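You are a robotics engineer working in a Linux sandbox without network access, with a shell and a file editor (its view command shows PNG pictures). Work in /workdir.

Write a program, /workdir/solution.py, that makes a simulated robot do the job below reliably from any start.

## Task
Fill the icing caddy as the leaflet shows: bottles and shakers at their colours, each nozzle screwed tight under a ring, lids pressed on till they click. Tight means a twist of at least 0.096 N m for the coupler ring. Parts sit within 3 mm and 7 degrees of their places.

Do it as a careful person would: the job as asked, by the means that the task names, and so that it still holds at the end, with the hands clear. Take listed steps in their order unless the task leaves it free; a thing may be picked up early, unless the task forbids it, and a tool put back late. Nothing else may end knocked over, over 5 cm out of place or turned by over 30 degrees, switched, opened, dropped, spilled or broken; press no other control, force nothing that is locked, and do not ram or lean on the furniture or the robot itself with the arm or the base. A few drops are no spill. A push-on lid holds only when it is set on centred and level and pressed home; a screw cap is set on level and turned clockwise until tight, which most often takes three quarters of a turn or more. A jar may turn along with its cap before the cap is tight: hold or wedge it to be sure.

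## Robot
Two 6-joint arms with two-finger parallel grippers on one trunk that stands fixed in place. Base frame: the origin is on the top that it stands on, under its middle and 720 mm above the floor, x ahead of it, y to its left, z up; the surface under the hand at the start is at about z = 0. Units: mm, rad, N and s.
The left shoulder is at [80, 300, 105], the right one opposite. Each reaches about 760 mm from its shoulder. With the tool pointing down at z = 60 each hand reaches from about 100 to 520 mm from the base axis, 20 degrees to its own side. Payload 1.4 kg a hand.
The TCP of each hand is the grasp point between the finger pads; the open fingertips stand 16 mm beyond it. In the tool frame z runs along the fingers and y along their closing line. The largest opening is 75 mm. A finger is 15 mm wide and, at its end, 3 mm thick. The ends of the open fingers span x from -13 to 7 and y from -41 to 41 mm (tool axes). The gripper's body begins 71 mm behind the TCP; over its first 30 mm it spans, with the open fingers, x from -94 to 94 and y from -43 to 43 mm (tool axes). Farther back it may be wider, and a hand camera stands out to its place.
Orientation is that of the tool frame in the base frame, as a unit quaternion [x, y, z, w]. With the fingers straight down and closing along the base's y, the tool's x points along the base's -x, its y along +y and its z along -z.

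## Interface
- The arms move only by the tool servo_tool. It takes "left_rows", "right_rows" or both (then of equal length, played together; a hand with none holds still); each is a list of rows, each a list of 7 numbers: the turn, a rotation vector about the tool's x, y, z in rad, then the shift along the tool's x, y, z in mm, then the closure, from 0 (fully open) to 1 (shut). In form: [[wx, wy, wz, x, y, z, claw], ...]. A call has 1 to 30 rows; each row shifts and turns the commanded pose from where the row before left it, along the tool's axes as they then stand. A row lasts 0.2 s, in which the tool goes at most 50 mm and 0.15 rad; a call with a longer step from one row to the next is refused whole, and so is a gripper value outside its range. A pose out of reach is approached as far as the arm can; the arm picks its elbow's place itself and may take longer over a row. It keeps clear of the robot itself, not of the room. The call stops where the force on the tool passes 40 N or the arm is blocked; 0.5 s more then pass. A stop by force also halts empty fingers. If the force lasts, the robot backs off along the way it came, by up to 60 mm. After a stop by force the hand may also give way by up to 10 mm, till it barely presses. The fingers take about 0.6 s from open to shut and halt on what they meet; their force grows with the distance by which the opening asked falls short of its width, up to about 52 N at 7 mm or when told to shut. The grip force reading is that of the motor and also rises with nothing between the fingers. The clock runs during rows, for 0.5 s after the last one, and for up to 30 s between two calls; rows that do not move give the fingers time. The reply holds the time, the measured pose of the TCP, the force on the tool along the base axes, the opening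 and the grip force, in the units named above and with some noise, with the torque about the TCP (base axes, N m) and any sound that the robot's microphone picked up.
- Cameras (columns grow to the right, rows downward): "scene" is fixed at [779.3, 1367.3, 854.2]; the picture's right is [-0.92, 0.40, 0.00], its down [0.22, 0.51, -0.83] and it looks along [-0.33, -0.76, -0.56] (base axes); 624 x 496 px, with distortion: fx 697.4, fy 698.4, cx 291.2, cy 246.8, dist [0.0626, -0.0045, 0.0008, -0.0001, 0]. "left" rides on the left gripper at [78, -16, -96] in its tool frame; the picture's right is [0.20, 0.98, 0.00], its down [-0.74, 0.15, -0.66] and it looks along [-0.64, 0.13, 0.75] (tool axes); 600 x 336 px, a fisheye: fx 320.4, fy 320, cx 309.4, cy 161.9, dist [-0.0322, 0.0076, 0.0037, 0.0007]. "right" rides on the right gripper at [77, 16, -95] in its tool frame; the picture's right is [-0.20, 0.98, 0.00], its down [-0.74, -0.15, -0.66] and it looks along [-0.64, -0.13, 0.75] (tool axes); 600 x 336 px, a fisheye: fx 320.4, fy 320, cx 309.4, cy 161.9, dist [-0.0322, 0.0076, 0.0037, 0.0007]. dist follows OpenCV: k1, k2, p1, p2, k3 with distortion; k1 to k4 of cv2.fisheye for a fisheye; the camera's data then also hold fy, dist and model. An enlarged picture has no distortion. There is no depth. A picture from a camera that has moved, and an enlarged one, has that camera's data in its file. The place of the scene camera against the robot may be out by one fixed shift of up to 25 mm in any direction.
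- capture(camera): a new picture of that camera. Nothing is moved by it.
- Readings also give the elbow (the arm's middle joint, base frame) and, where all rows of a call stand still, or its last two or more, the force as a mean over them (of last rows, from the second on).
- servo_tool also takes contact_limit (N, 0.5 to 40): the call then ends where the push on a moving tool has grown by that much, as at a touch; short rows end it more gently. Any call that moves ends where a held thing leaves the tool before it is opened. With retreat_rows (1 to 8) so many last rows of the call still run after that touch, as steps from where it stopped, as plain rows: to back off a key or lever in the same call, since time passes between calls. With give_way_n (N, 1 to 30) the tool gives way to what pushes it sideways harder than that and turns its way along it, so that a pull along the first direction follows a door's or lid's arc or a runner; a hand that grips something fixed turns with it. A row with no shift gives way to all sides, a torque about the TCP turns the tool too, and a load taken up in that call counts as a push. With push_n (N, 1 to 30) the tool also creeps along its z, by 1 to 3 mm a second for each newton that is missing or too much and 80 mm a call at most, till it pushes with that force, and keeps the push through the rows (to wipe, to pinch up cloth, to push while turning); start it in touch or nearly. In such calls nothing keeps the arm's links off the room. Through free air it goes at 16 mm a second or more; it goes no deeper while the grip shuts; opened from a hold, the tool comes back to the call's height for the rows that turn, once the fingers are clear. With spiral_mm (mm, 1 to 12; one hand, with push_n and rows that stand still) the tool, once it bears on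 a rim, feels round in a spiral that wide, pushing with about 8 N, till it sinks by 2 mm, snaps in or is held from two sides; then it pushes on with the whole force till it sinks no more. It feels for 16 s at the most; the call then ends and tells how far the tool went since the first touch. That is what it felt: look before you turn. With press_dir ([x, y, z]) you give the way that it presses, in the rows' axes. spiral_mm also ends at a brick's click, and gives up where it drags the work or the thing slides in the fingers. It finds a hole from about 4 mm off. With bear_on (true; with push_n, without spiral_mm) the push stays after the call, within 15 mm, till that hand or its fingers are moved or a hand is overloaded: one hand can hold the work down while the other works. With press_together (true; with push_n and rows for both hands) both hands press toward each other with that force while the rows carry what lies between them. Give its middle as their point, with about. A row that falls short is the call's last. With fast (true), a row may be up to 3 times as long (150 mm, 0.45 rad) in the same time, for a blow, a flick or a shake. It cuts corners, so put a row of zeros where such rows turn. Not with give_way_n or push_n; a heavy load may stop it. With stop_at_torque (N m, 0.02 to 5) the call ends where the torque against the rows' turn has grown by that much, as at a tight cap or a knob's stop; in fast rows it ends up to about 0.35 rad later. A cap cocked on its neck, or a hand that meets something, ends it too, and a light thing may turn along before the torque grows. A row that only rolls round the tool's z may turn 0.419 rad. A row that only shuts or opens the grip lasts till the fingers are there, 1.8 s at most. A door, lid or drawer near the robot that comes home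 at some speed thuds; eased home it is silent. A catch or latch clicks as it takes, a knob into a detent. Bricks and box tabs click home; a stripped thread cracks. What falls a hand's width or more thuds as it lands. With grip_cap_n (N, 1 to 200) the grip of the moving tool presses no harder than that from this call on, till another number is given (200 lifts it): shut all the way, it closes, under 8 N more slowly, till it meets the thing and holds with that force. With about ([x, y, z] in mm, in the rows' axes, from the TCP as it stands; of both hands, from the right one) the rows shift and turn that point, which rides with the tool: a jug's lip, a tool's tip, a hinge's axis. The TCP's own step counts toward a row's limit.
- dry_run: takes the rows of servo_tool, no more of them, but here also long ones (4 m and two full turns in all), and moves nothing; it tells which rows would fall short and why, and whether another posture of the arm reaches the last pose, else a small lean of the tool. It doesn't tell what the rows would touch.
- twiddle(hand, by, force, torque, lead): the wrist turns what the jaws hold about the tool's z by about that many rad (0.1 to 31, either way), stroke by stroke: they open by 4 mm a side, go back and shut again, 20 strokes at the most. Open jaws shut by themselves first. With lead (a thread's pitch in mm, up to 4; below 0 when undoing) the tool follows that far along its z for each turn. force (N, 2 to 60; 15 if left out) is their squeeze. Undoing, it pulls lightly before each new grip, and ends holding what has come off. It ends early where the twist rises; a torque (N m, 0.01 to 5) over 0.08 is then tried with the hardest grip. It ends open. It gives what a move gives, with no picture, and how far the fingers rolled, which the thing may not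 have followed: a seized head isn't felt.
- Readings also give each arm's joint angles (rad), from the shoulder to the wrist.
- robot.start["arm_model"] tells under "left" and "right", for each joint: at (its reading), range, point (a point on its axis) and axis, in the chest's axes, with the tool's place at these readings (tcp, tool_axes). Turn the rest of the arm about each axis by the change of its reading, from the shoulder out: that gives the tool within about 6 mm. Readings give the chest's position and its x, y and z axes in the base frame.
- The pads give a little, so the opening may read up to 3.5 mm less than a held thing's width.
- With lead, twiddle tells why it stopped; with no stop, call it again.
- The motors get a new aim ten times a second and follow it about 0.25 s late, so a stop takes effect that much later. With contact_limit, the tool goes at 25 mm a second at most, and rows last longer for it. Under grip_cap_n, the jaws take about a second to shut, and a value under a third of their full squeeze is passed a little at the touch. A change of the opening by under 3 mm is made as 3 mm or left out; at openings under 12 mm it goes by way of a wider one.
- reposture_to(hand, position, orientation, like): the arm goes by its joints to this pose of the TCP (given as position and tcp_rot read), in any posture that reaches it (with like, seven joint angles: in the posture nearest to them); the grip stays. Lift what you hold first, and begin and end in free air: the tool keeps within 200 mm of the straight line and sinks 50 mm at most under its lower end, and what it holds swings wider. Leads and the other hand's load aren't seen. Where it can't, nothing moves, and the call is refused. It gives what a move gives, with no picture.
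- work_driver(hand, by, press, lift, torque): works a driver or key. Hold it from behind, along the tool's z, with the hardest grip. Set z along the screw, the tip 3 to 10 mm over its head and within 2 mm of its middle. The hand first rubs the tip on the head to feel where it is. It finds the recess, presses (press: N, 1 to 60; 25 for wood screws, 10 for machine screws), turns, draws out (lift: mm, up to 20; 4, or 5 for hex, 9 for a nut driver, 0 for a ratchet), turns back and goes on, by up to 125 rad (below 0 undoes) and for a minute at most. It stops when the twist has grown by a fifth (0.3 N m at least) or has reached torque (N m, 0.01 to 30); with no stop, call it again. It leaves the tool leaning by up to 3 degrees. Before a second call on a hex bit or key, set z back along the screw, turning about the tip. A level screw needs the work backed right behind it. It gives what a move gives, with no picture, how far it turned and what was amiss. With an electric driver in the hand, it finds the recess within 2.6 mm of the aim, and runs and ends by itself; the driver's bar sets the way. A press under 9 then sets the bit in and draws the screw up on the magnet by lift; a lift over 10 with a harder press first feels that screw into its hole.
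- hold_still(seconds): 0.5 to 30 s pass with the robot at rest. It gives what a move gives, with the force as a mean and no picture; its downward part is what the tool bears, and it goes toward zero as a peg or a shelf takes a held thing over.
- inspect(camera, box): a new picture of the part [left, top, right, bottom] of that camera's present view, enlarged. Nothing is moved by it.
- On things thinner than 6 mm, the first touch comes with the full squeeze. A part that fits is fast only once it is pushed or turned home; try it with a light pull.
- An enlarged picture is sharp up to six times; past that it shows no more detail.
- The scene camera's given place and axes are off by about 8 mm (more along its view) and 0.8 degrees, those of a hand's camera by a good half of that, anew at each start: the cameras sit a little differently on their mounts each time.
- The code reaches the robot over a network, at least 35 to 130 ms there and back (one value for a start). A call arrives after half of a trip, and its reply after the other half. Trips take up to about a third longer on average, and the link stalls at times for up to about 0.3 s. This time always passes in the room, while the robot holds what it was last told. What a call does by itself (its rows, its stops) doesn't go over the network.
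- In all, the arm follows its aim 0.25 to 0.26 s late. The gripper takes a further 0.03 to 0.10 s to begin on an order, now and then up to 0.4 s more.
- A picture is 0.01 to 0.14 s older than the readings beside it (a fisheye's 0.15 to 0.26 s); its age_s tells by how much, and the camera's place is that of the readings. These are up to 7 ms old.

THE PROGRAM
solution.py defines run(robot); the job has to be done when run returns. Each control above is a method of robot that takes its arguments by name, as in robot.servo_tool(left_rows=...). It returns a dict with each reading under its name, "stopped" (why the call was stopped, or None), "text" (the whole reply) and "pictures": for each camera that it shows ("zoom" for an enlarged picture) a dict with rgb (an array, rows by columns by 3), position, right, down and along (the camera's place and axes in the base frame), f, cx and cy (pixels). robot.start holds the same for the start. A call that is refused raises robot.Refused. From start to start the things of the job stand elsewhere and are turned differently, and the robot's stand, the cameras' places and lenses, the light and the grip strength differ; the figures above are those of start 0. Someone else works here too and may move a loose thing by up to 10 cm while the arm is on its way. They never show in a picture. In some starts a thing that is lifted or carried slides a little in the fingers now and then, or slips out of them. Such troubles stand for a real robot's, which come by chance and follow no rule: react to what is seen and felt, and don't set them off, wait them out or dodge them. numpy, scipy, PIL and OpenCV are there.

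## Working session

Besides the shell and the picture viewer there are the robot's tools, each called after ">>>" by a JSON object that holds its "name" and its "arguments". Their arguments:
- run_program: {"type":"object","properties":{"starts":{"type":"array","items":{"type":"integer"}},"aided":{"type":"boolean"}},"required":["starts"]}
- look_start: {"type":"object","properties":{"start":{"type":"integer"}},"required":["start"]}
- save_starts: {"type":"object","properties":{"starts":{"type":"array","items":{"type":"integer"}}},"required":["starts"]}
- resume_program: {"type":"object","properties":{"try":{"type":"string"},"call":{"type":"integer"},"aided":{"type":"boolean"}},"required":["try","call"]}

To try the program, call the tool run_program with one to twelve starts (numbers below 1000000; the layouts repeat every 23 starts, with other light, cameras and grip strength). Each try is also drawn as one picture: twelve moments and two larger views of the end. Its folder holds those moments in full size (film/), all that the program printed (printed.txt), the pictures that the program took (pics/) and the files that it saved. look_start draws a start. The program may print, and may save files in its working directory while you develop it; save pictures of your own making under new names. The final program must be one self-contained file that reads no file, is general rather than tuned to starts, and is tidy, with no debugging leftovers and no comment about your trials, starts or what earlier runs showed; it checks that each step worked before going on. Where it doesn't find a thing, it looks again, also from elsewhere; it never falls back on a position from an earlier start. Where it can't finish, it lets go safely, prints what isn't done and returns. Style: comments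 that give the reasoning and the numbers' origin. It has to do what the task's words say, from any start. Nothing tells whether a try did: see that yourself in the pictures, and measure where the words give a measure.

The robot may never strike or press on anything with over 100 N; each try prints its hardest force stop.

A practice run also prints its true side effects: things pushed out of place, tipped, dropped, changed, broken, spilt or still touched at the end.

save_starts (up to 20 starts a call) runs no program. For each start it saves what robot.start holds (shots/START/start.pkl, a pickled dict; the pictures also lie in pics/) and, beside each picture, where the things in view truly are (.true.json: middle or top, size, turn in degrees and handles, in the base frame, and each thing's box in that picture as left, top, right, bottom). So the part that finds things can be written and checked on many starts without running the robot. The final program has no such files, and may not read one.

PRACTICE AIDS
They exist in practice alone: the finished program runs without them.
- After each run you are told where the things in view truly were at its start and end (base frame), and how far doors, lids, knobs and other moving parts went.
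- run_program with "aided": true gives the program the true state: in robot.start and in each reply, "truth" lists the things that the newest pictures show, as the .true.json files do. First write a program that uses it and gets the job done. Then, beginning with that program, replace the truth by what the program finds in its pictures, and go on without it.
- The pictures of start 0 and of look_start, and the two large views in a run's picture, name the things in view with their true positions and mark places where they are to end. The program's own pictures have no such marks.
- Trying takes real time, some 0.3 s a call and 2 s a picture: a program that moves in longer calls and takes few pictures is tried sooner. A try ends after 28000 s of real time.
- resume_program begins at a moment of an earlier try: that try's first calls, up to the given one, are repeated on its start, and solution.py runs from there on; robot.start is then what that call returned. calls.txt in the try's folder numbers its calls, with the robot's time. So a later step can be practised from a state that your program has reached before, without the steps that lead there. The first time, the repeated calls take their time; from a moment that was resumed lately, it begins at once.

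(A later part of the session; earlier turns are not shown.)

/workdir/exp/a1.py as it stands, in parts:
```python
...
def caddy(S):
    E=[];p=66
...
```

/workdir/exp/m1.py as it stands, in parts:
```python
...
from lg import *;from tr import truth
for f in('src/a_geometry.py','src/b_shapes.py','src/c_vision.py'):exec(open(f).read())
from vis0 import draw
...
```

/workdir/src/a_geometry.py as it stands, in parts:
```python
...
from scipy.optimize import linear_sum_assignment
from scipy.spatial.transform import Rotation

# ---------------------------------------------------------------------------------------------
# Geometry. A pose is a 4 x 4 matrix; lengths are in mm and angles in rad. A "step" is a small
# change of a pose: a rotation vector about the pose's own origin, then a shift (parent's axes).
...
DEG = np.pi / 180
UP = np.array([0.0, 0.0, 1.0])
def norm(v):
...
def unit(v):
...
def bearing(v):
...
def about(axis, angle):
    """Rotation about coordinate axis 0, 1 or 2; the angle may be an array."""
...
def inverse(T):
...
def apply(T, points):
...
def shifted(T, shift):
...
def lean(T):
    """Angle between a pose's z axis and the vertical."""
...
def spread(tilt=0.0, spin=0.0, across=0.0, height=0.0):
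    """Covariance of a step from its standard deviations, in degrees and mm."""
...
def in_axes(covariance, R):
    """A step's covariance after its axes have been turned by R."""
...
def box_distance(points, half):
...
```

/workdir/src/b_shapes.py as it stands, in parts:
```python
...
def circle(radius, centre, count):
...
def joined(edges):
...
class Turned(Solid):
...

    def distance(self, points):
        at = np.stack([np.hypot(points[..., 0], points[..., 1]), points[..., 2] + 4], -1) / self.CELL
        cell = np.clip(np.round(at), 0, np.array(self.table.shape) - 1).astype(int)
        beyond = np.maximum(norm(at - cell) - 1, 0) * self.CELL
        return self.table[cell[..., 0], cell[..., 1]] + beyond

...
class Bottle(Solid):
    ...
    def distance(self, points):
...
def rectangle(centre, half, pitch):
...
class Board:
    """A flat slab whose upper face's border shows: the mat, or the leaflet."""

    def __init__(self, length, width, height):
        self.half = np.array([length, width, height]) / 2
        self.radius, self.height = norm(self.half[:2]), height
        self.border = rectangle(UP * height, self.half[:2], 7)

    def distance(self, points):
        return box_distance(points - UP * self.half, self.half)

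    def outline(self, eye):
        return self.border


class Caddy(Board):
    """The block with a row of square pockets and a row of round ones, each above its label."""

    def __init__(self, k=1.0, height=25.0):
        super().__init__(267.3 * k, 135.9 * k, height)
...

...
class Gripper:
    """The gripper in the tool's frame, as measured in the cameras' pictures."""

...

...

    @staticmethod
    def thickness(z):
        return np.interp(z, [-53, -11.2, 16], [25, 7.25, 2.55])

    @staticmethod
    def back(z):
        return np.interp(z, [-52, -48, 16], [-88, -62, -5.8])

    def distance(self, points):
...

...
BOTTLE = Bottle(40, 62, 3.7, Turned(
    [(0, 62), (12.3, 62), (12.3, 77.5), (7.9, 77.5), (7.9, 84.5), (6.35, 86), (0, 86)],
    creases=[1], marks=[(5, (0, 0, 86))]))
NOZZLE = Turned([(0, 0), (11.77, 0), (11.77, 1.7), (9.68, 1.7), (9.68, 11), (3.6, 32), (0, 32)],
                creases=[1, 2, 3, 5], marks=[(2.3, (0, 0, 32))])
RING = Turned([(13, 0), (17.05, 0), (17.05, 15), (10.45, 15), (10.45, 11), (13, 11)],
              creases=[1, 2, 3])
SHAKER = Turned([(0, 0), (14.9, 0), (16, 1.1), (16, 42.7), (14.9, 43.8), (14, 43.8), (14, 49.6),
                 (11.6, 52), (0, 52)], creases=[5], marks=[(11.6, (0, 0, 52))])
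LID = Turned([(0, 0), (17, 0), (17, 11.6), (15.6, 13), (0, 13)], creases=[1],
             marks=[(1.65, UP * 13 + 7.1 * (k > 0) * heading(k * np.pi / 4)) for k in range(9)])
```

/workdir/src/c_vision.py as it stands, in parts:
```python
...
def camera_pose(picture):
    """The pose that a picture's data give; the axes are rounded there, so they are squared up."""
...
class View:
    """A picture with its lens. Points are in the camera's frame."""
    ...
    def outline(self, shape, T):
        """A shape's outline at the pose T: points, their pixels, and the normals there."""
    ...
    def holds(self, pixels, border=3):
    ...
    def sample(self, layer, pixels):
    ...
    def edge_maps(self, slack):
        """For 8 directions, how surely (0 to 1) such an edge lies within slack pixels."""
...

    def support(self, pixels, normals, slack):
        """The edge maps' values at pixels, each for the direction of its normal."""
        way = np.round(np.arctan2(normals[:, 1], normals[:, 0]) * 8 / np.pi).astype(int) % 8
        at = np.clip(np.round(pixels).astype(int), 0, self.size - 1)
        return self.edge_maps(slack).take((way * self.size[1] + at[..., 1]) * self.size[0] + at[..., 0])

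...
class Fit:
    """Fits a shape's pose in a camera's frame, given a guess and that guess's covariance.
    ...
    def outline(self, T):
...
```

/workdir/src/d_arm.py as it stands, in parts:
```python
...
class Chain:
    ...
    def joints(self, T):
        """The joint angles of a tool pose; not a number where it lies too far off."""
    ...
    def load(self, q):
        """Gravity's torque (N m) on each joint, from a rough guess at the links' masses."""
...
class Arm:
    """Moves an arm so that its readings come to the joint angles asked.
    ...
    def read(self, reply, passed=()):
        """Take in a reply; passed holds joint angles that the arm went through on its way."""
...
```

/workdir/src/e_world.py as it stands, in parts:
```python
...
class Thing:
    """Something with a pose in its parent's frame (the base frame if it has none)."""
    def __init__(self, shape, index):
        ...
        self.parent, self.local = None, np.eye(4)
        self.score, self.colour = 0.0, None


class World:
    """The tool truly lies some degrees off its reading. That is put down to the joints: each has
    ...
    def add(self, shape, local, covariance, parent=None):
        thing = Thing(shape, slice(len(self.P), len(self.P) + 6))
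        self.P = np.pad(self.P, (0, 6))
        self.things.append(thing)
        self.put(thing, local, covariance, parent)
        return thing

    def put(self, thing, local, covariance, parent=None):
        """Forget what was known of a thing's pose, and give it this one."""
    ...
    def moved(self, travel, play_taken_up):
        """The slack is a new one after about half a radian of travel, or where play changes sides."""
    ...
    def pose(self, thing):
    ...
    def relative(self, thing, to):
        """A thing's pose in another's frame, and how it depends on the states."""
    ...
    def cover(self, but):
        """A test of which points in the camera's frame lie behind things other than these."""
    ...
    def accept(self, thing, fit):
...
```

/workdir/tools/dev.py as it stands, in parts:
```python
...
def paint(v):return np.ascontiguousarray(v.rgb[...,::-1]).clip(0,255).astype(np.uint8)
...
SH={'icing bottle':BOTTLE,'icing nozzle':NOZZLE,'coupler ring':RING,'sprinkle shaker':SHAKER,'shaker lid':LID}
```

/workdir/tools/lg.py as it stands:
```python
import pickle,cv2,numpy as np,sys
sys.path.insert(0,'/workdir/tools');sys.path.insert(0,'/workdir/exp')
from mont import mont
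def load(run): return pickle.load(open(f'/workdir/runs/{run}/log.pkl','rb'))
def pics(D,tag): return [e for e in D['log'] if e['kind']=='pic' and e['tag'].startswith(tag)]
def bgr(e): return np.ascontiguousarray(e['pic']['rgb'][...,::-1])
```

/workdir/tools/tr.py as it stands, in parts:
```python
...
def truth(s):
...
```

View /workdir/v/a.png

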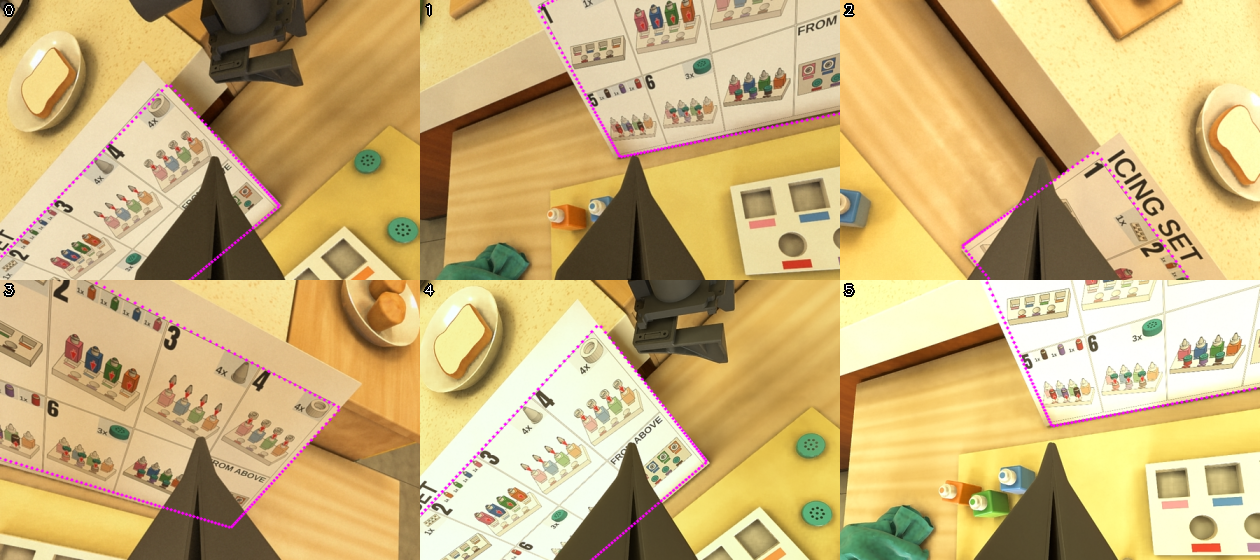

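```bash
cd /workdir; export OPENBLAS_NUM_THREADS=1
python3 - <<'E'
s=open('src/b_shapes.py').read()
a=s.index("    def __init__(self, k=1.0, height=25.0):");b=s.index("    def distance(self, points):\n        plan")
s=s[:a]+'''    def __init__(self):
        super().__init__(263.3, 133.8, 24.0)
        self.floor, self.square, self.round = 4.0, 21.3, 17.25  # the pockets' floor and half widths
        self.squares = np.array([[x, 34.5, self.height] for x in (-97.5, -32.5, 32.5, 97.5)])
        self.rounds = np.array([[x, -30.5, self.height] for x in (-65, 0, 65)])
        self.labels = np.vstack([self.squares - [0, 31.0, 0], self.rounds - [0, 26.7, 0]])
        self.border = joined([self.border]
                             + [rectangle(p, (self.square,) * 2, 5) for p in self.squares]
                             + [circle(self.round, p, 22) for p in self.rounds]
                             + [rectangle(p, (17.4, 5.65), 4) for p in self.labels])

'''+s[b:]
s=s.replace('"""A flat slab whose upper face\'s border shows: the mat, or the leaflet."""','"""A flat slab of which the upper face\'s border shows."""')
s+='''CADDY = Caddy()
MAT = Board(780, 300, 6)
'''
open('src/b_shapes.py','w').write(s)
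s=open('src/a_geometry.py').read()
s=s.replace("from scipy.spatial.transform import Rotation\n","from scipy.spatial.transform import Rotation\n\ncv2.setNumThreads(1)  # the pictures are small, and the room's clock runs on processor time\n")
open('src/a_geometry.py','w').write(s)
s=open('src/e_world.py').read()
s=s.replace('''        thing = Thing(shape, slice(len(self.P), len(self.P) + 6))
        self.P = np.pad(self.P, (0, 6))
        self.things.append(thing)
''','''        taken = [t.index.start for t in self.things]
        start = next(i for i in itertools.count(30 if shape else 24, 6) if i not in taken)
        self.P = np.pad(self.P, (0, max(start + 6 - len(self.P), 0)))
        thing = Thing(shape, slice(start, start + 6))
        self.things.append(thing)
''')
open('src/e_world.py','w').write(s)
E
cat > src/bb_kinds.py <<'E'
class Kind:
    """A kind of part: how many there are, how one rests, and where it is gripped."""

    def __init__(self, name, shape, count, foot, paint, spins=1, fallen=()):
        self.name, self.shape, self.count, self.foot = name, shape, count, foot
        self.paint = circle(paint[0], UP * paint[1], 16)[0]  # points that show its colour
        self.standing = [pose(about(2, a * DEG)) for a in spins]
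        # Other ways to rest, each as a lean and the height of the foot's middle then.
        self.fallen = [pose(about(2, a * DEG) @ about(1, tilt * DEG), UP * height)
                       for tilt, height in fallen for a in range(0, 360, 15 if tilt < 180 else 360)]


BOTTLES = Kind("bottle", BOTTLE, 4, 20, (17, 52), range(0, 90, 15), [(90, 20)])
NOZZLES = Kind("nozzle", NOZZLE, 4, 12, (3, 20), [0], [(104.5, 11.4)])
RINGS = Kind("ring", RING, 4, 17, (14, 13), [0], [(180, 15), (90, 17)])
SHAKERS = Kind("shaker", SHAKER, 3, 15, (8, 34), [0], [(90, 16)])
LIDS = Kind("lid", LID, 3, 17, (12, 11), [0, 22], [(180, 13), (90, 17)])
KINDS = (BOTTLES, SHAKERS, LIDS, RINGS, NOZZLES)  # the plainest to see first
E
cat > src/f_eyes.py <<'E'
# ---------------------------------------------------------------------------------------------
# Looking with the hand's camera
# ---------------------------------------------------------------------------------------------
def scan(view, camera, shape, rests, slack, wanted):
    """Poses on the table at which a shape's outline lies best on edges, as (merit, pose).

    The picture is taken in tiles; within one, the outline hardly changes and is only slid about.
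    """
    tile, pad = 72, 300
    maps = view.edge_maps(slack)
    maps = np.pad(maps - 0.6 * maps.mean(0), ((0, 0), (pad, pad), (pad, pad)))  # clutter counts less
    windows = np.lib.stride_tricks.sliding_window_view(maps, (tile, tile), (1, 2))[..., ::slack, ::slack]
    to_camera, middle, found = inverse(camera), UP * shape.height / 2, []

    def placed(rest, pixel):
        ray, centre = camera[:3, :3] @ view.ray(pixel), apply(rest, middle)
        hit = camera[:3, 3] + ray * (centre[2] + MAT.height - camera[2, 3]) / min(ray[2], -0.1)
        return shifted(rest, hit - centre)

    for centre in itertools.product(*(range(tile // 2, n, tile) for n in view.size)):
        if not wanted(placed(rests[0], centre)[:3, 3], 50):
            continue
        for rest in rests:
            _, pixels, normals = view.outline(shape, to_camera @ placed(rest, centre))
            every = 1 + len(pixels) // 90
            x, y = np.clip(np.round(pixels[::every]).astype(int) + pad - tile // 2,
                           0, view.size + 2 * pad - tile).T
            merit = windows[view.way(normals[::every]), y, x].mean(0)
            for _ in range(2):
                row, column = np.unravel_index(merit.argmax(), merit.shape)
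                pixel = np.add(centre, np.array([column, row]) * slack - tile // 2)
                found.append((merit.max(), rest, pixel))
                merit[max(row - 4, 0):row + 5, max(column - 4, 0):column + 5] = -1
    found.sort(key=lambda f: -f[0])
    return [(merit, placed(rest, pixel)) for merit, rest, pixel in found[:150]]


class Eyes:
    """Takes pictures, finds things in them, and tells the world what they show."""

    SEEN = 0.42  # true fits score 0.5 to 0.9; clutter and shadows stay under 0.4
    WIDE = (165, 0, 455, 175)  # the part of the view that the shut gripper leaves free

    def __init__(self, robot, world):
        self.robot, self.world, self.side = robot, world, world.arm.side
        self.lens = View(robot.start["pictures"][self.side])
        self.caddy = self.mat = self.labels = self.white = None

    def picture(self, box):
        return self.robot.inspect(camera=self.side, box=[int(n) for n in box])["pictures"]["zoom"]

    def take(self, picture):
        """The camera's place in a picture's data is a finer reading of the arm than the tool's."""
        self.world.arm.q = self.world.chain.joints(camera_pose(picture) @ inverse(self.world.given_mount))
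        return picture

    def refit(self, view, thing, least=0.2):
        """Fit a thing where it is thought to be. True if it is seen, False if it is not there,
        None if too little of it is in view to tell."""
        fit = self.world.fit(view, thing)
        log("fit", thing, fit, view)
        if fit.shown < least:
            return None
        if fit.score < self.SEEN:
            return False
        self.world.accept(thing, fit)
        if thing.kind and fit.shown > 0.7:
            thing.score = max(thing.score, fit.score)
        return True

    def colour(self, view, T, points, but):
        """The median colour at points of a thing with the pose T in the camera's frame."""
        points = apply(T, points)
        free = view.holds(view.pixel(points)) & ~self.world.cover(but)(points)
        if free.mean() < 0.4:
            return None
        return unit(np.median(view.sample(view.rgb, view.pixel(points[free])), 0))

    def floor(self, points):
        """The height of what lies under points, and how far they are outside the mat's edge."""
        outside = box_distance(apply(inverse(self.mat.local), points)[..., :2], MAT.half[:2])
        return MAT.height * (outside < 0), outside

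    def resting(self, kind, T, across):
        """A pose set down on what lies under it, with its spread. On the mat's edge it may lean."""
        height, outside = self.floor(apply(T, UP * kind.shape.height / 2))
        upright = lean(T) < 0.7
        edge = abs(outside) < (kind.foot if upright else kind.shape.height / 2) + across
        T = shifted(T, UP * ((3 if edge else height) - MAT.height))
        return T, spread(9 if edge else 0.3 if upright else 1, 10, across, 2 if edge else 0.3)

    def find_caddy(self, picture):
        """Seek the caddy at any turn. Till it is found, the camera may be 5 degrees off."""
        world, view = self.world, View(picture, 0.45)
        camera = world.pose(world.camera)
        rests = [pose(about(2, a * DEG)) for a in range(0, 360, 6)]
        doubt = in_axes(spread(3, 2, 5, 12), camera[:3, :3].T)
        fits = [Fit(view, CADDY, inverse(camera) @ T, doubt, world.cover([self.caddy]), 2)
                for _, T in scan(view, camera, CADDY, rests, 4, lambda *_: True)[:6]]
        best = max(fits, key=lambda fit: fit.merit)
        view = View(picture)
        fit = Fit(view, CADDY, best.pose, doubt / 10, world.cover([self.caddy]))
        log("caddy", fit.score, fit.shown)
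        if fit.score < 0.55 or fit.shown < 0.6:
            return False
        T = camera @ fit.pose
        level = pose(about(2, bearing(T[:3, 0])), [*T[:2, 3], MAT.height]), spread(0.05, 10, 40, 0.3)
        self.caddy = self.caddy or world.add(CADDY, *level)
        world.put(self.caddy, *level)
        world.accept(self.caddy, fit)
        if not self.mat:  # it lies square under the caddy, with more of it to the left
            self.mat = world.add(MAT, self.caddy.local @ pose(p=[-104.5, -17, -MAT.height]),
                                 spread(0.02, 1, 8, 0.1))
        return True

    def read_labels(self, view):
        T, _ = self.world.relative(self.caddy, self.world.camera)
        patch = rectangle(UP * 0, (12, 2.5), 3)[0]
        colours = [self.colour(view, T, at + patch, [self.caddy])
                   for at in (*CADDY.labels, CADDY.labels[5] + [32, 0, 0] + [0, 9, 0])]
        if all(c is not None for c in colours):
            *self.labels, self.white = colours

    def plausible(self, kind, colour):
        """Bottles and shakers have a label's colour, rings are as white as the caddy, lids teal."""
        if colour is None:
            return False
        if kind in (BOTTLES, SHAKERS):
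            labels = self.labels[:4] if kind is BOTTLES else self.labels[4:]
            return norm(labels - colour).min() < 0.27
        red, green, _ = colour / self.white
        return {RINGS: norm(colour - self.white) < 0.13, LIDS: green > 1.15 * red,
                NOZZLES: green < 1.15 * red}[kind]

    def vacant(self, point, margin):
        """Whether a loose part could lie within a margin of this point of the table."""
        x, y, _ = apply(inverse(self.mat.local), point)
        on_caddy = box_distance(apply(inverse(self.caddy.local), point)[:2], CADDY.half[:2])
        to_robot = min(norm(point[:2]), norm(point[:2] - self.world.chain.base[:2]))
        return min(MAT.half[1] + 25 - y, MAT.half[0] + 200 - abs(x), on_caddy - 8, to_robot - 52) > -margin

    def discover(self, picture, kinds):
        """Add the loose parts of these kinds that a picture shows and that are not yet known."""
        world = self.world
        camera, view, coarse = world.pose(world.camera), View(picture), View(picture, 0.5)
        for kind in kinds:
            shape, tried = kind.shape, []
            small = kind in (NOZZLES, RINGS, LIDS)
            rests = kind.standing + (kind.fallen if kind.may_lie else [])
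            for merit, T in scan(view if small else coarse, camera, shape, rests, 2, self.vacant):
                middle = apply(T, UP * shape.height / 2)
                seen_at = apply(inverse(camera), [middle])
                if merit < 0.14 or len(tried) > kind.count + 6:
                    break
                if sum(norm(middle - p) < 15 for p in tried) > 1 or not self.vacant(middle, 0) \
                        or self.occupied(middle, kind) or world.cover([])(seen_at)[0]:
                    continue
                tried.append(middle)
                T, doubt = self.resting(kind, T, 2.5)
                fit = Fit(view, shape, inverse(camera) @ T,
                          in_axes(doubt + spread(0.5, 0, 0, 3), camera[:3, :3].T), world.cover([]), 2)
                colour = self.colour(view, fit.pose, kind.paint, [])
                log("candidate", kind, merit, fit, view, colour, middle)
                if fit.score > self.SEEN and fit.shown > 0.55 and self.plausible(kind, colour):
                    thing = world.add(shape, T, doubt + spread(0, 0, 20, 0))
                    thing.kind, thing.colour, thing.score = kind, colour, fit.score
                    world.accept(thing, fit)

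    def occupied(self, point, kind):
        world = self.world
        return any(t.shape.distance(apply(inverse(world.pose(t)), point)) < kind.foot - 6
                   for t in world.things if t.kind)

    def survey(self, kinds):
        """One wide picture: check on what is known, and seek parts of these kinds."""
        world, picture = self.world, self.take(self.picture(self.WIDE))
        view = View(picture)
        if self.refit(view, self.caddy) and not self.labels:
            self.read_labels(view)
        self.refit(view, self.mat, 0.1)
        for thing in [t for t in world.things if t.kind and not t.parent]:
            if self.refit(view, thing, 0.7) is False and thing.score < 0.55:
                world.things.remove(thing)
        if self.labels:
            self.discover(picture, kinds)
E
python3 - <<'E'
s=open('src/c_vision.py').read()
s=s.replace('''    def support(self, pixels, normals, slack):
        """The edge maps' values at pixels, each for the direction of its normal."""
        way = np.round(np.arctan2(normals[:, 1], normals[:, 0]) * 8 / np.pi).astype(int) % 8
''','''    @staticmethod
    def way(normals):
        return np.round(np.arctan2(normals[:, 1], normals[:, 0]) * 8 / np.pi).astype(int) % 8

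    def support(self, pixels, normals, slack):
        """The edge maps' values at pixels, each for the direction of its normal."""
        way = self.way(normals)
''')
open('src/c_vision.py','w').write(s)
s=open('src/e_world.py').read()
s=s.replace("self.score, self.colour = 0.0, None","self.kind, self.score, self.colour = None, 0.0, None")
open('src/e_world.py','w').write(s)
s=open('src/bb_kinds.py').read()
s=s.replace("        self.standing =","        self.may_lie = name in ('nozzle', 'shaker')\n        self.standing =")
open('src/bb_kinds.py','w').write(s)
E
cat > exp/h4.py <<'E'
exec(open('tools/dev.py').read())
LOG=[]
def log(*a):LOG.append(a)
for run in sys.argv[1:]:
    D=load(run);s=int(run.split('start')[1]);rb=types.SimpleNamespace(start=D['start']);arm=Arm(rb,D['side']);W=World(arm,D['start']);Y=Eyes(rb,W);LOG.clear()
    def at(e):
        q=arm.q;Y.take(e['pic']);W.moved(np.abs(q-arm.q).sum(),np.abs(arm.play-e['play']));arm.play,arm.opening=e['play'],e['opening'];W.hand.shape.opening=arm.opening;Y.picture=lambda box:e['pic'];return e['pic']
    t0=time.time();Y.refit(View(at(pics(D,'fingers')[0])),W.hand)
    E=pics(D,'survey')
    for k in(4,7,3):
        if Y.find_caddy(at(E[k])):break
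    print(run,[l[1:] for l in LOG if l[0]=='caddy'],time.time()-t0)
    for e in E[k:]+E[:k]:at(e);Y.survey(KINDS)
    print(time.time()-t0,'labels',np.array(Y.labels+[Y.white]).round(2).tolist())
    T=truth(s)
    for t in W.things:
        if t.kind:
            m=apply(t.local,UP*t.shape.height/2);u=min((u for u in T if SH[u['name']] is t.shape),key=lambda u:norm(m-u['centre']))
            print('  ',t.kind.name,m-u['centre'],round(lean(t.local)/DEG),u['tilt'],'%.2f'%t.score,t.colour)
    print('  rejected',[(l[1].name,round(float(l[2]),2),round(float(l[3].score),2),round(float(l[3].shown),1),l[6][:2].round().tolist()) for l in LOG if l[0]=='candidate' and l[3].score>.33 and not Y.occupied(l[6],l[1])],sum(l[0]=='candidate' for l in LOG))
E
python3 exp/h4.py 009_start0 009_start2 009_start3
```

```text
009_start0 [(np.float64(0.82534751237921), np.float64(1.0))] 0.8412799835205078
42.18596601486206 labels [[0.79, 0.46, 0.41], [0.42, 0.59, 0.69], [0.54, 0.79, 0.3], [0.84, 0.5, 0.22], [0.94, 0.29, 0.18], [0.68, 0.49, 0.55], [0.77, 0.55, 0.33], [0.64, 0.61, 0.47]]
   shaker [ 0.08 -2.13  0.7 ] 0 0 0.70 [0.83 0.5  0.23]
   lid [-3.48 -4.76 -0.71] 0 0 0.67 [0.45 0.73 0.51]
   ring [-3.76 -3.1  -0.45] 0 0 0.69 [0.65 0.61 0.45]
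   ring [-4.02 -3.53 -0.57] 0 0 0.69 [0.64 0.61 0.46]
   nozzle [ -59.22 -155.05   -2.14] 92 0 0.46 [0.74 0.61 0.28]
   bottle [-0.6  -5.91 -0.03] 0 0 0.65 [0.86 0.48 0.16]
   nozzle [396.21 -15.41 -12.2 ] 107 0 0.45 [0.74 0.58 0.33]
   nozzle [371.67 -39.2  -13.13] 109 0 0.44 [0.74 0.58 0.33]
   lid [  36.93 -107.14   -1.64] 1 0 0.66 [0.41 0.75 0.51]
   nozzle [ 167.72 -228.89  -10.37] 100 0 0.46 [0.75 0.59 0.29]
   lid [-63.12 -44.16  -0.5 ] 0 0 0.68 [0.5  0.71 0.5 ]
   ring [-4.92 -4.58 -0.58] 0 0 0.85 [0.65 0.61 0.46]
   ring [-7.47 -3.57 -3.34] 1 0 0.76 [0.65 0.61 0.46]
   nozzle [ 260.63 -152.2   -13.82] 114 0 0.45 [0.74 0.59 0.33]
   nozzle [ 245.24 -167.57  -14.87] 116 0 0.43 [0.75 0.58 0.32]
   nozzle [-235.34   91.99   -8.41] 104 0 0.48 [0.66 0.59 0.48]
   nozzle [-214.7    71.52   -8.42] 104 0 0.51 [0.66 0.59 0.47]
   nozzle [  14.22 -212.48   -8.51] 104 0 0.43 [0.75 0.61 0.26]
   shaker [-201.03 -480.09  -13.98] 92 0 0.46 [0.75 0.61 0.26]
   shaker [-17.67 -31.6  -13.59] 91 0 0.45 [0.75 0.61 0.27]
   nozzle [-291.43  303.17   -8.48] 104 0 0.46 [0.67 0.59 0.45]
   nozzle [-271.06  282.67   -8.46] 104 0 0.46 [0.68 0.59 0.44]
   nozzle [-351.33  363.66   -8.47] 104 0 0.46 [0.67 0.59 0.44]
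   nozzle [-315.89  327.89   -8.46] 104 0 0.44 [0.68 0.59 0.44]
   nozzle [-239.27  250.55   -8.46] 104 0 0.46 [0.68 0.59 0.43]
   nozzle [-250.53  261.81   -8.5 ] 104 0 0.45 [0.67 0.59 0.44]
   shaker [ 2.47  0.51 -0.03] 0 0 0.70 [0.66 0.51 0.55]
   nozzle [-310.85  679.3    -8.61] 105 0 0.63 [0.65 0.58 0.48]
   nozzle [-11.33 372.1   -8.71] 105 0 0.59 [0.71 0.59 0.4 ]
   nozzle [-452.96  826.67   -8.65] 105 0 0.56 [0.61 0.58 0.54]
   nozzle [-401.64  833.81   -8.65] 105 0 0.50 [0.64 0.61 0.47]
   nozzle [  1.65 358.58  -8.68] 105 0 0.51 [0.71 0.59 0.39]
   bottle [-1.11 -4.93 -0.01] 0 0 0.67 [0.48 0.59 0.64]
   bottle [ 0.27 -4.18 -0.01] 0 0 0.66 [0.53 0.79 0.31]
   bottle [ 0.21 -5.18 -0.  ] 0 0 0.52 [0.76 0.49 0.43]
   shaker [ 0.69 -4.19 -0.02] 0 0 0.69 [0.87 0.41 0.26]
   nozzle [294.96 201.29  -2.73] 94 0 0.69 [0.74 0.59 0.32]
   shaker [  3.11  39.45 -17.04] 99 0 0.44 [0.74 0.62 0.28]
   nozzle [238.1  149.87  -8.65] 105 0 0.42 [0.74 0.59 0.32]
   nozzle [ 22.88 286.15  -8.63] 105 0 0.50 [0.7  0.59 0.4 ]
   nozzle [-34.04 344.35  -8.66] 105 0 0.49 [0.71 0.58 0.4 ]
   nozzle [21.81 -8.6  -0.64] 105 105 0.45 [0.74 0.59 0.33]
   nozzle [  9.22 300.13  -8.63] 105 0 0.50 [0.71 0.58 0.39]
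  rejected [('shaker', 0.41, 0.39, 0.9, [227.0, 68.0]), ('shaker', 0.38, 0.34, 0.9, [274.0, 22.0]), ('shaker', 0.35, 0.39, 1.0, [166.0, 117.0]), ('ring', 0.14, 0.44, 0.2, [704.0, 341.0]), ('nozzle', 0.39, 0.35, 1.0, [98.0, 211.0]), ('nozzle', 0.38, 0.36, 0.7, [390.0, 263.0]), ('nozzle', 0.37, 0.42, 1.0, [370.0, 342.0]), ('nozzle', 0.37, 0.38, 1.0, [71.0, 211.0]), ('nozzle', 0.37, 0.43, 1.0, [217.0, 187.0]), ('nozzle', 0.37, 0.39, 1.0, [180.0, 147.0]), ('nozzle', 0.37, 0.46, 0.9, [115.0, 83.0]), ('nozzle', 0.37, 0.45, 1.0, [166.0, 230.0]), ('shaker', 0.37, 0.34, 0.8, [654.0, 213.0]), ('shaker', 0.35, 0.38, 0.7, [654.0, 213.0]), ('shaker', 0.31, 0.33, 1.0, [820.0, 585.0]), ('shaker', 0.28, 0.34, 1.0, [813.0, 579.0]), ('nozzle', 0.45, 0.37, 0.8, [453.0, 309.0]), ('nozzle', 0.43, 0.41, 0.9, [333.0, 302.0]), ('nozzle', 0.42, 0.37, 0.8, [462.0, 303.0]), ('nozzle', 0.42, 0.53, 0.7, [705.0, 250.0]), ('nozzle', 0.42, 0.33, 1.0, [624.0, 173.0]), ('nozzle', 0.47, 0.43, 0.3, [410.0, 62.0]), ('nozzle', 0.43, 0.45, 1.0, [424.0, -10.0]), ('nozzle', 0.37, 0.42, 1.0, [345.0, -61.0]), ('nozzle', 0.37, 0.44, 0.8, [355.0, -50.0]), ('nozzle', 0.35, 0.42, 0.6, [271.0, -131.0]), ('shaker', 0.6, 0.4, 1.0, [218.0, 59.0]), ('shaker', 0.49, 0.35, 1.0, [211.0, -28.0]), ('shaker', 0.43, 0.39, 1.0, [118.0, 51.0]), ('shaker', 0.42, 0.37, 1.0, [178.0, 11.0]), ('shaker', 0.39, 0.35, 1.0, [90.0, 225.0]), ('shaker', 0.38, 0.38, 1.0, [161.0, 109.0]), ('shaker', 0.35, 0.34, 1.0, [75.0, 213.0]), ('nozzle', 0.42, 0.43, 0.5, [208.0, 52.0]), ('nozzle', 0.4, 0.34, 0.5, [159.0, 1.0]), ('nozzle', 0.4, 0.4, 0.5, [138.0, 108.0]), ('nozzle', 0.38, 0.34, 0.6, [140.0, 108.0]), ('nozzle', 0.37, 0.47, 0.5, [159.0, 1.0]), ('bottle', 0.4, 0.36, 0.8, [118.0, 35.0]), ('shaker', 0.54, 0.4, 0.9, [111.0, 37.0]), ('shaker', 0.35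, 0.44, 0.5, [69.0, 202.0]), ('shaker', 0.34, 0.42, 1.0, [-137.0, -19.0]), ('shaker', 0.33, 0.38, 1.0, [-114.0, -18.0]), ('shaker', 0.33, 0.36, 0.5, [63.0, 168.0]), ('nozzle', 0.39, 0.38, 1.0, [114.0, -222.0]), ('nozzle', 0.36, 0.35, 1.0, [6.0, 293.0]), ('nozzle', 0.35, 0.4, 0.6, [91.0, 42.0]), ('shaker', 0.67, 0.38, 1.0, [157.0, -3.0]), ('nozzle', 0.48, 0.43, 0.5, [157.0, 0.0]), ('nozzle', 0.46, 0.41, 0.5, [158.0, 2.0]), ('nozzle', 0.34, 0.37, 0.9, [135.0, -53.0]), ('nozzle', 0.33, 0.34, 1.0, [43.0, -187.0]), ('shaker', 0.37, 0.43, 1.0, [253.0, 662.0]), ('nozzle', 0.41, 0.4, 1.0, [124.0, 799.0]), ('nozzle', 0.37, 0.33, 1.0, [111.0, 324.0]), ('shaker', 0.41, 0.41, 1.0, [95.0, 1052.0]), ('shaker', 0.4, 0.35, 1.0, [87.0, 1091.0]), ('shaker', 0.36, 0.37, 1.0, [94.0, 1036.0]), ('shaker', 0.33, 0.4, 1.0, [77.0, 1104.0]), ('shaker', 0.32, 0.41, 1.0, [294.0, 705.0]), ('shaker', 0.31, 0.38, 0.9, [157.0, 570.0]), ('shaker', 0.31, 0.4, 1.0, [323.0, 723.0]), ('shaker', 0.3, 0.39, 1.0, [304.0, 704.0]), ('nozzle', 0.44, 0.35, 0.8, [195.0, 671.0]), ('shaker', 0.33, 0.41, 1.0, [814.0, 565.0]), ('shaker', 0.31, 0.37, 0.7, [421.0, 918.0]), ('shaker', 0.31, 0.4, 1.0, [762.0, 561.0]), ('shaker', 0.31, 0.36, 1.0, [818.0, 571.0]), ('nozzle', 0.47, 0.48, 1.0, [519.0, 540.0]), ('nozzle', 0.42, 0.35, 0.5, [427.0, 934.0]), ('nozzle', 0.38, 0.43, 1.0, [785.0, 683.0]), ('nozzle', 0.38, 0.38, 1.0, [743.0, 686.0]), ('bottle', 0.15, 0.33, 0.4, [526.0, 507.0]), ('bottle', 0.14, 0.35, 0.3, [543.0, 523.0]), ('shaker', 0.38, 0.46, 0.5, [71.0, 235.0]), ('shaker', 0.29, 0.33, 0.9, [85.0, 244.0]), ('shaker', 0.27, 0.34, 0.9, [227.0, 715.0]), ('nozzle', 0.46, 0.36, 1.0, [336.0, 673.0]), ('nozzle', 0.45, 0.37, 1.0, [301.0, 638.0]), ('nozzle', 0.45, 0.38, 1.0, [434.0, 461.0]), ('nozzle', 0.44, 0.37, 1.0, [484.0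, 510.0]), ('nozzle', 0.43, 0.39, 1.0, [331.0, 358.0]), ('nozzle', 0.43, 0.35, 0.9, [348.0, 376.0])] 386
009_start2 [(np.float64(0.39979710428292303), np.float64(0.8353658536585366)), (np.float64(0.9122853049652101), np.float64(0.7540650406504065))] 1.167649745941162
37.960567235946655 labels [[0.76, 0.49, 0.43], [0.54, 0.59, 0.6], [0.6, 0.72, 0.35], [0.8, 0.53, 0.28], [0.9, 0.37, 0.25], [0.68, 0.51, 0.53], [0.78, 0.53, 0.32], [0.6, 0.6, 0.53]]
   shaker [-3.54  3.85 -0.05] 0 0 0.73 [0.77 0.56 0.3 ]
   lid [ 1.59  2.18 -0.57] 0 0 0.67 [0.4  0.74 0.54]
   lid [  2.38 -68.14  -0.53] 0 0 0.72 [0.41 0.73 0.54]
   ring [ 0.66 -0.29 -3.24] 2 0 0.82 [0.63 0.61 0.49]
   ring [-1.39 -0.87 -0.5 ] 0 0 0.72 [0.63 0.61 0.49]
   ring [ 1.43  1.3  -0.53] 0 0 0.84 [0.63 0.61 0.49]
   ring [ 2.2   0.69 -0.51] 0 0 0.73 [0.62 0.61 0.5 ]
   nozzle [-0.84  1.62  0.  ] 0 0 0.47 [0.75 0.6  0.28]
   nozzle [14.69  7.62 -8.59] 104 0 0.43 [0.75 0.6  0.27]
   shaker [ 303.15 -393.85   -9.67] 85 0 0.47 [0.67 0.59 0.45]
   lid [ 62.42 -79.2   -0.51] 0 0 0.71 [0.42 0.73 0.54]
   nozzle [55.46  2.74  4.53] 97 105 0.45 [0.7  0.63 0.33]
   nozzle [-52.09  -2.47  -9.5 ] 97 0 0.44 [0.7  0.63 0.32]
   nozzle [  66.8  -227.02  -10.64] 101 0 0.47 [0.73 0.62 0.29]
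   bottle [-5.22  3.33 -0.01] 0 0 0.71 [0.55 0.77 0.32]
   bottle [-5.43  4.45  0.  ] 0 0 0.75 [0.84 0.49 0.23]
   bottle [-4.34  4.45 -0.14] 0 0 0.72 [0.44 0.58 0.69]
   bottle [-4.05  3.48  0.1 ] 0 0 0.75 [0.83 0.43 0.37]
   nozzle [207.88 457.67 -11.57] 104 20 0.43 [0.75 0.58 0.32]
   nozzle [109.06 332.7   -5.42] 92 20 0.44 [0.73 0.61 0.3 ]
   shaker [-5.55  3.    0.  ] 0 0 0.74 [0.92 0.33 0.21]
   shaker [282.4  -14.4  -13.05] 90 0 0.43 [0.75 0.58 0.33]
   shaker [ 193.85 -665.34  -16.03] 90 0 0.51 [0.71 0.58 0.4 ]
   nozzle [235.86 -13.41  -8.8 ] 94 0 0.54 [0.72 0.61 0.32]
   nozzle [234.47 189.14  -8.79] 94 0 0.48 [0.76 0.59 0.28]
   nozzle [233.96 109.87 -10.49] 101 0 0.45 [0.73 0.61 0.3 ]
   nozzle [233.77 137.97 -10.5 ] 101 0 0.45 [0.74 0.61 0.3 ]
  rejected [('shaker', 0.64, 0.42, 0.9, [165.0, -660.0]), ('shaker', 0.61, 0.39, 1.0, [56.0, -630.0]), ('shaker', 0.43, 0.35, 1.0, [253.0, -727.0]), ('shaker', 0.41, 0.37, 1.0, [250.0, -659.0]), ('shaker', 0.32, 0.42, 0.8, [75.0, -247.0]), ('nozzle', 0.48, 0.34, 0.4, [46.0, -628.0]), ('nozzle', 0.43, 0.34, 0.7, [76.0, -234.0]), ('nozzle', 0.38, 0.41, 0.6, [78.0, -221.0]), ('shaker', 0.64, 0.35, 0.9, [264.0, -664.0]), ('shaker', 0.53, 0.38, 0.7, [264.0, -728.0]), ('shaker', 0.41, 0.34, 1.0, [329.0, -728.0]), ('shaker', 0.37, 0.36, 1.0, [383.0, -737.0]), ('shaker', 0.33, 0.33, 1.0, [325.0, -663.0]), ('shaker', 0.33, 0.35, 1.0, [-37.0, -975.0]), ('nozzle', 0.45, 0.48, 0.2, [265.0, -736.0]), ('nozzle', 0.38, 0.42, 1.0, [167.0, -511.0]), ('nozzle', 0.34, 0.38, 0.3, [158.0, -615.0]), ('shaker', 0.35, 0.41, 1.0, [-128.0, 38.0]), ('shaker', 0.34, 0.33, 0.6, [325.0, -152.0]), ('shaker', 0.33, 0.41, 1.0, [-127.0, -46.0]), ('shaker', 0.32, 0.36, 1.0, [-141.0, -5.0]), ('shaker', 0.32, 0.38, 1.0, [284.0, 92.0]), ('nozzle', 0.43, 0.34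, 1.0, [316.0, 121.0]), ('nozzle', 0.4, 0.35, 1.0, [-53.0, 27.0]), ('nozzle', 0.37, 0.37, 0.7, [39.0, -251.0]), ('nozzle', 0.36, 0.34, 0.9, [287.0, -104.0]), ('bottle', 0.31, 0.35, 0.4, [158.0, -60.0]), ('bottle', 0.31, 0.34, 0.4, [161.0, -59.0]), ('shaker', 0.48, 0.79, 0.4, [159.0, -65.0]), ('shaker', 0.38, 0.5, 0.9, [166.0, -2.0]), ('shaker', 0.34, 0.33, 0.5, [172.0, 29.0]), ('shaker', 0.25, 0.34, 0.4, [159.0, -69.0]), ('ring', 0.18, 0.54, 0.4, [160.0, -71.0]), ('nozzle', 0.42, 0.38, 0.6, [188.0, 156.0]), ('nozzle', 0.37, 0.38, 1.0, [45.0, 183.0]), ('nozzle', 0.37, 0.37, 1.0, [56.0, 183.0]), ('nozzle', 0.32, 0.36, 1.0, [70.0, 184.0]), ('nozzle', 0.31, 0.34, 0.9, [128.0, -23.0]), ('nozzle', 0.44, 0.4, 1.0, [271.0, 121.0]), ('nozzle', 0.39, 0.4, 1.0, [295.0, 176.0]), ('nozzle', 0.33, 0.35, 1.0, [307.0, 195.0]), ('shaker', 0.36, 0.34, 1.0, [65.0, -213.0]), ('shaker', 0.33, 0.36, 1.0, [53.0, -218.0]), ('shaker', 0.33, 0.35, 0.9, [82.0, -217.0]), ('shaker', 0.32, 0.35, 1.0, [15.0, -257.0]), ('shaker', 0.3, 0.34, 0.9, [80.0, -221.0]), ('ring', 0.18, 0.34, 0.9, [128.0, -54.0]), ('nozzle', 0.4, 0.37, 1.0, [64.0, -184.0]), ('nozzle', 0.4, 0.36, 1.0, [50.0, -184.0]), ('nozzle', 0.4, 0.4, 0.5, [405.0, -398.0]), ('nozzle', 0.39, 0.38, 1.0, [-3.0, -269.0]), ('nozzle', 0.38, 0.44, 0.9, [429.0, -311.0]), ('shaker', 0.34, 0.35, 1.0, [15.0, -252.0]), ('shaker', 0.32, 0.35, 0.4, [124.0, -252.0]), ('nozzle', 0.4, 0.41, 1.0, [450.0, -305.0]), ('nozzle', 0.4, 0.42, 1.0, [451.0, -461.0]), ('nozzle', 0.4, 0.41, 1.0, [450.0, -515.0]), ('nozzle', 0.39, 0.39, 1.0, [20.0, -237.0]), ('nozzle', 0.36, 0.34, 1.0, [69.0, -218.0]), ('nozzle', 0.36, 0.38, 0.9, [450.0, -455.0]), ('nozzle', 0.36, 0.39, 0.8, [452.0, -436.0]), ('nozzle', 0.35, 0.37, 1.0, [427.0, -76.0]), ('nozzle', 0.35, 0.37, 1.0, [426.0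, -34.0]), ('shaker', 0.34, 0.41, 1.0, [470.0, -247.0]), ('shaker', 0.22, 0.35, 0.7, [427.0, -83.0]), ('nozzle', 0.32, 0.63, 0.5, [431.0, -48.0]), ('nozzle', 0.29, 0.62, 0.7, [430.0, -52.0]), ('nozzle', 0.33, 0.36, 0.9, [452.0, -353.0]), ('nozzle', 0.29, 0.35, 0.6, [365.0, -879.0])] 329
009_start3 [(np.float64(0.735262274759516), np.float64(1.0))] 0.6549110412597656
43.90610146522522 labels [[0.74, 0.5, 0.45], [0.42, 0.6, 0.68], [0.54, 0.79, 0.3], [0.77, 0.56, 0.29], [0.93, 0.31, 0.18], [0.66, 0.51, 0.55], [0.76, 0.57, 0.32], [0.59, 0.61, 0.52]]
   shaker [-4.02  3.13  1.3 ] 88 90 0.69 [0.84 0.49 0.21]
   lid [-4.21  0.35 -0.83] 0 0 0.75 [0.44 0.74 0.51]
   ring [-6.01  2.52 -0.67] 0 0 0.73 [0.62 0.62 0.48]
   ring [-5.05  1.38 -0.64] 0 0 0.80 [0.61 0.62 0.5 ]
   ring [-5.98  0.95 -0.4 ] 0 0 0.84 [0.61 0.62 0.5 ]
   bottle [-4.04  3.27 -0.  ] 0 0 0.70 [0.53 0.79 0.31]
   bottle [-4.22  3.52  0.05] 0 0 0.75 [0.44 0.61 0.65]
   bottle [-3.81  2.92 -0.06] 0 0 0.59 [0.83 0.52 0.2 ]
   lid [  7.08 -96.33  -0.56] 0 0 0.76 [0.43 0.75 0.5 ]
   nozzle [  67.24 -278.27  -10.08] 100 0 0.52 [0.73 0.6  0.32]
   nozzle [  76.8  -268.65  -10.12] 100 0 0.51 [0.73 0.6  0.32]
   nozzle [  61.85 -348.38   -6.28] 96 21 0.46 [0.75 0.62 0.23]
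   shaker [-180.26 -403.23   16.02] 0 90 0.43 [0.73 0.61 0.32]
   lid [-64.67 -58.89  -0.43] 0 0 0.46 [0.48 0.72 0.5 ]
   ring [-5.31  0.89 -0.52] 0 0 0.86 [0.61 0.62 0.5 ]
   nozzle [ 138.49 -159.33  -11.94] 106 0 0.47 [0.69 0.64 0.34]
   nozzle [-283.73   79.75  -11.39] 104 21 0.48 [0.64 0.6  0.48]
   nozzle [-301.6    97.84  -11.46] 104 21 0.50 [0.63 0.6  0.48]
   nozzle [  27.22 -348.01   -5.75] 94 21 0.48 [0.74 0.62 0.25]
   nozzle [ -90.11 -277.98   -6.5 ] 97 21 0.43 [0.73 0.6  0.32]
   nozzle [-100.94 -265.36   -4.55] 90 21 0.43 [0.72 0.61 0.34]
   nozzle [-145.41  553.36  -14.71] 105 0 0.46 [0.68 0.61 0.41]
   nozzle [-234.09  448.57  -11.47] 104 21 0.45 [0.66 0.61 0.45]
   nozzle [-120.82  528.94  -14.7 ] 105 0 0.42 [0.68 0.61 0.41]
   nozzle [-206.73  361.55  -14.48] 104 0 0.45 [0.67 0.61 0.43]
   nozzle [-235.15  389.83  -14.47] 104 0 0.45 [0.66 0.61 0.44]
   shaker [-372.94  425.4   -10.06] 90 0 0.55 [0.91 0.42 0.06]
   shaker [-523.02  347.66   -9.88] 90 0 0.46 [0.69 0.61 0.39]
   shaker [-254.29   85.69    0.06] 90 90 0.52 [0.67 0.61 0.43]
   shaker [-232.38  107.65    0.03] 90 90 0.43 [0.67 0.61 0.43]
   nozzle [-180.21  439.06  -14.68] 105 0 0.54 [0.69 0.61 0.39]
   nozzle [-380.93  887.8   -14.64] 105 0 0.52 [0.58 0.58 0.58]
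   nozzle [-362.27  867.67  -14.59] 104 0 0.45 [0.58 0.58 0.56]
   nozzle [-268.25  772.81  -14.63] 105 0 0.50 [0.64 0.6  0.48]
   nozzle [-189.16  691.78  -14.51] 104 0 0.48 [0.67 0.61 0.42]
   nozzle [-163.22  665.68  -14.49] 104 0 0.58 [0.67 0.61 0.42]
   nozzle [-325.    828.74  -14.53] 104 0 0.50 [0.61 0.6  0.51]
   bottle [-4.21  3.17 -0.01] 0 0 0.69 [0.71 0.53 0.47]
   shaker [-3.28  3.75 -3.93] 3 0 0.73 [0.65 0.55 0.52]
   nozzle [-63.48 605.74 -14.62] 105 0 0.43 [0.69 0.62 0.39]
   nozzle [-69.23 570.49 -14.67] 105 0 0.42 [0.71 0.61 0.36]
   nozzle [ 86.24 229.36  -8.3 ] 93 0 0.47 [0.72 0.61 0.33]
   shaker [-3.82  6.19 -0.01] 0 0 0.67 [0.81 0.51 0.3 ]
   nozzle [-40.41 108.45 -14.6 ] 104 0 0.44 [0.72 0.61 0.33]
   nozzle [-63.41 -45.1  -11.69] 105 21 0.46 [0.73 0.6  0.33]
   nozzle [ 65.7  214.37 -14.64] 105 0 0.44 [0.72 0.61 0.34]
   nozzle [ 15.26 163.7  -14.62] 105 0 0.45 [0.69 0.62 0.38]
   nozzle [ 37.73 186.17 -14.62] 105 0 0.46 [0.69 0.62 0.37]
   nozzle [-150.55  348.74  -14.65] 105 0 0.53 [0.69 0.61 0.4 ]
  rejected [('shaker', 0.37, 0.35, 1.0, [19.0, 241.0]), ('shaker', 0.36, 0.4, 1.0, [161.0, 233.0]), ('shaker', 0.33, 0.36, 0.9, [266.0, 30.0]), ('shaker', 0.33, 0.41, 0.6, [10.0, 281.0]), ('ring', 0.29, 0.35, 0.8, [431.0, 321.0]), ('ring', 0.19, 0.37, 0.4, [592.0, 412.0]), ('nozzle', 0.47, 0.53, 0.9, [433.0, 322.0]), ('nozzle', 0.42, 0.38, 1.0, [21.0, 243.0]), ('nozzle', 0.42, 0.4, 1.0, [158.0, 144.0]), ('nozzle', 0.41, 0.4, 1.0, [151.0, 139.0]), ('nozzle', 0.41, 0.34, 1.0, [141.0, 129.0]), ('nozzle', 0.4, 0.39, 1.0, [191.0, 176.0]), ('nozzle', 0.4, 0.38, 0.6, [254.0, 258.0]), ('shaker', 0.32, 0.34, 1.0, [814.0, 582.0]), ('shaker', 0.31, 0.33, 1.0, [814.0, 582.0]), ('nozzle', 0.47, 0.53, 0.7, [642.0, 616.0]), ('nozzle', 0.45, 0.49, 1.0, [849.0, 626.0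]), ('nozzle', 0.43, 0.34, 1.0, [665.0, 229.0]), ('nozzle', 0.43, 0.33, 1.0, [830.0, 540.0]), ('nozzle', 0.43, 0.39, 1.0, [470.0, 32.0]), ('shaker', 0.41, 0.54, 0.8, [446.0, 8.0]), ('nozzle', 0.38, 0.42, 1.0, [363.0, -34.0]), ('nozzle', 0.37, 0.42, 1.0, [352.0, -46.0]), ('nozzle', 0.28, 0.41, 0.6, [264.0, -136.0]), ('nozzle', 0.27, 0.39, 1.0, [380.0, -18.0]), ('nozzle', 0.27, 0.39, 0.9, [299.0, -98.0]), ('shaker', 0.52, 0.43, 0.9, [151.0, 211.0]), ('shaker', 0.47, 0.35, 1.0, [262.0, 13.0]), ('shaker', 0.43, 0.36, 1.0, [85.0, 227.0]), ('shaker', 0.4, 0.33, 1.0, [60.0, 229.0]), ('shaker', 0.38, 0.36, 1.0, [186.0, 6.0]), ('shaker', 0.38, 0.37, 1.0, [128.0, 63.0]), ('nozzle', 0.46, 0.59, 0.4, [400.0, 389.0]), ('nozzle', 0.44, 0.4, 1.0, [554.0, 113.0]), ('nozzle', 0.43, 0.4, 0.8, [561.0, 121.0]), ('nozzle', 0.41, 0.34, 0.4, [102.0, 54.0]), ('nozzle', 0.4, 0.41, 1.0, [80.0, 187.0]), ('nozzle', 0.39, 0.39, 1.0, [58.0, 187.0]), ('nozzle', 0.39, 0.48, 1.0, [106.0, 86.0]), ('nozzle', 0.39, 0.39, 1.0, [435.0, 322.0]), ('shaker', 0.66, 0.36, 1.0, [166.0, -4.0]), ('shaker', 0.54, 0.46, 0.9, [113.0, 49.0]), ('shaker', 0.39, 0.4, 0.7, [5.0, 333.0]), ('shaker', 0.35, 0.34, 0.8, [58.0, 209.0]), ('shaker', 0.34, 0.33, 1.0, [-60.0, 2.0]), ('shaker', 0.33, 0.37, 0.7, [10.0, 331.0]), ('nozzle', 0.47, 0.38, 0.7, [166.0, -5.0]), ('nozzle', 0.42, 0.42, 0.9, [276.0, 29.0]), ('nozzle', 0.4, 0.47, 0.9, [140.0, -8.0]), ('nozzle', 0.4, 0.36, 1.0, [-45.0, -28.0]), ('nozzle', 0.39, 0.33, 1.0, [-114.0, -10.0]), ('shaker', 0.62, 0.41, 1.0, [167.0, -8.0]), ('shaker', 0.55, 0.38, 1.0, [104.0, 42.0]), ('shaker', 0.53, 0.37, 0.9, [190.0, -57.0]), ('shaker', 0.31, 0.35, 1.0, [62.0, -214.0]), ('shaker', 0.27, 0.35, 1.0, [116.0, 16.0]), ('nozzle', 0.4, 0.34, 0.8, [203.0, -30.0]), ('shaker', 0.43, 0.39, 0.6, [73.0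, 244.0]), ('shaker', 0.38, 0.39, 0.6, [423.0, 475.0]), ('shaker', 0.38, 0.36, 1.0, [275.0, 687.0]), ('shaker', 0.37, 0.37, 1.0, [249.0, 665.0]), ('shaker', 0.35, 0.35, 1.0, [275.0, 687.0]), ('shaker', 0.35, 0.37, 1.0, [251.0, 662.0]), ('shaker', 0.35, 0.37, 0.8, [77.0, 247.0]), ('shaker', 0.39, 0.34, 1.0, [32.0, 1223.0]), ('shaker', 0.38, 0.37, 1.0, [85.0, 1090.0]), ('shaker', 0.37, 0.4, 1.0, [63.0, 1161.0]), ('nozzle', 0.44, 0.4, 1.0, [-109.0, 1182.0]), ('nozzle', 0.43, 0.4, 0.8, [-130.0, 1202.0]), ('nozzle', 0.43, 0.35, 0.9, [169.0, 656.0]), ('nozzle', 0.43, 0.55, 1.0, [290.0, 722.0]), ('shaker', 0.35, 0.36, 1.0, [758.0, 575.0]), ('shaker', 0.35, 0.5, 1.0, [814.0, 574.0]), ('shaker', 0.32, 0.39, 1.0, [817.0, 580.0]), ('nozzle', 0.43, 0.43, 1.0, [383.0, 414.0]), ('nozzle', 0.42, 0.35, 1.0, [363.0, 534.0]), ('nozzle', 0.41, 0.41, 1.0, [739.0, 695.0]), ('shaker', 0.37, 0.39, 1.0, [149.0, 246.0]), ('shaker', 0.35, 0.35, 0.5, [213.0, 556.0]), ('shaker', 0.31, 0.34, 0.9, [229.0, 710.0]), ('shaker', 0.31, 0.34, 0.9, [67.0, 239.0]), ('shaker', 0.3, 0.33, 1.0, [274.0, 668.0]), ('nozzle', 0.47, 0.36, 0.9, [483.0, 240.0]), ('nozzle', 0.47, 0.37, 0.8, [448.0, 274.0]), ('nozzle', 0.47, 0.41, 0.8, [494.0, 228.0]), ('nozzle', 0.46, 0.37, 0.8, [460.0, 262.0]), ('nozzle', 0.43, 0.36, 0.5, [202.0, 549.0])] 419
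```

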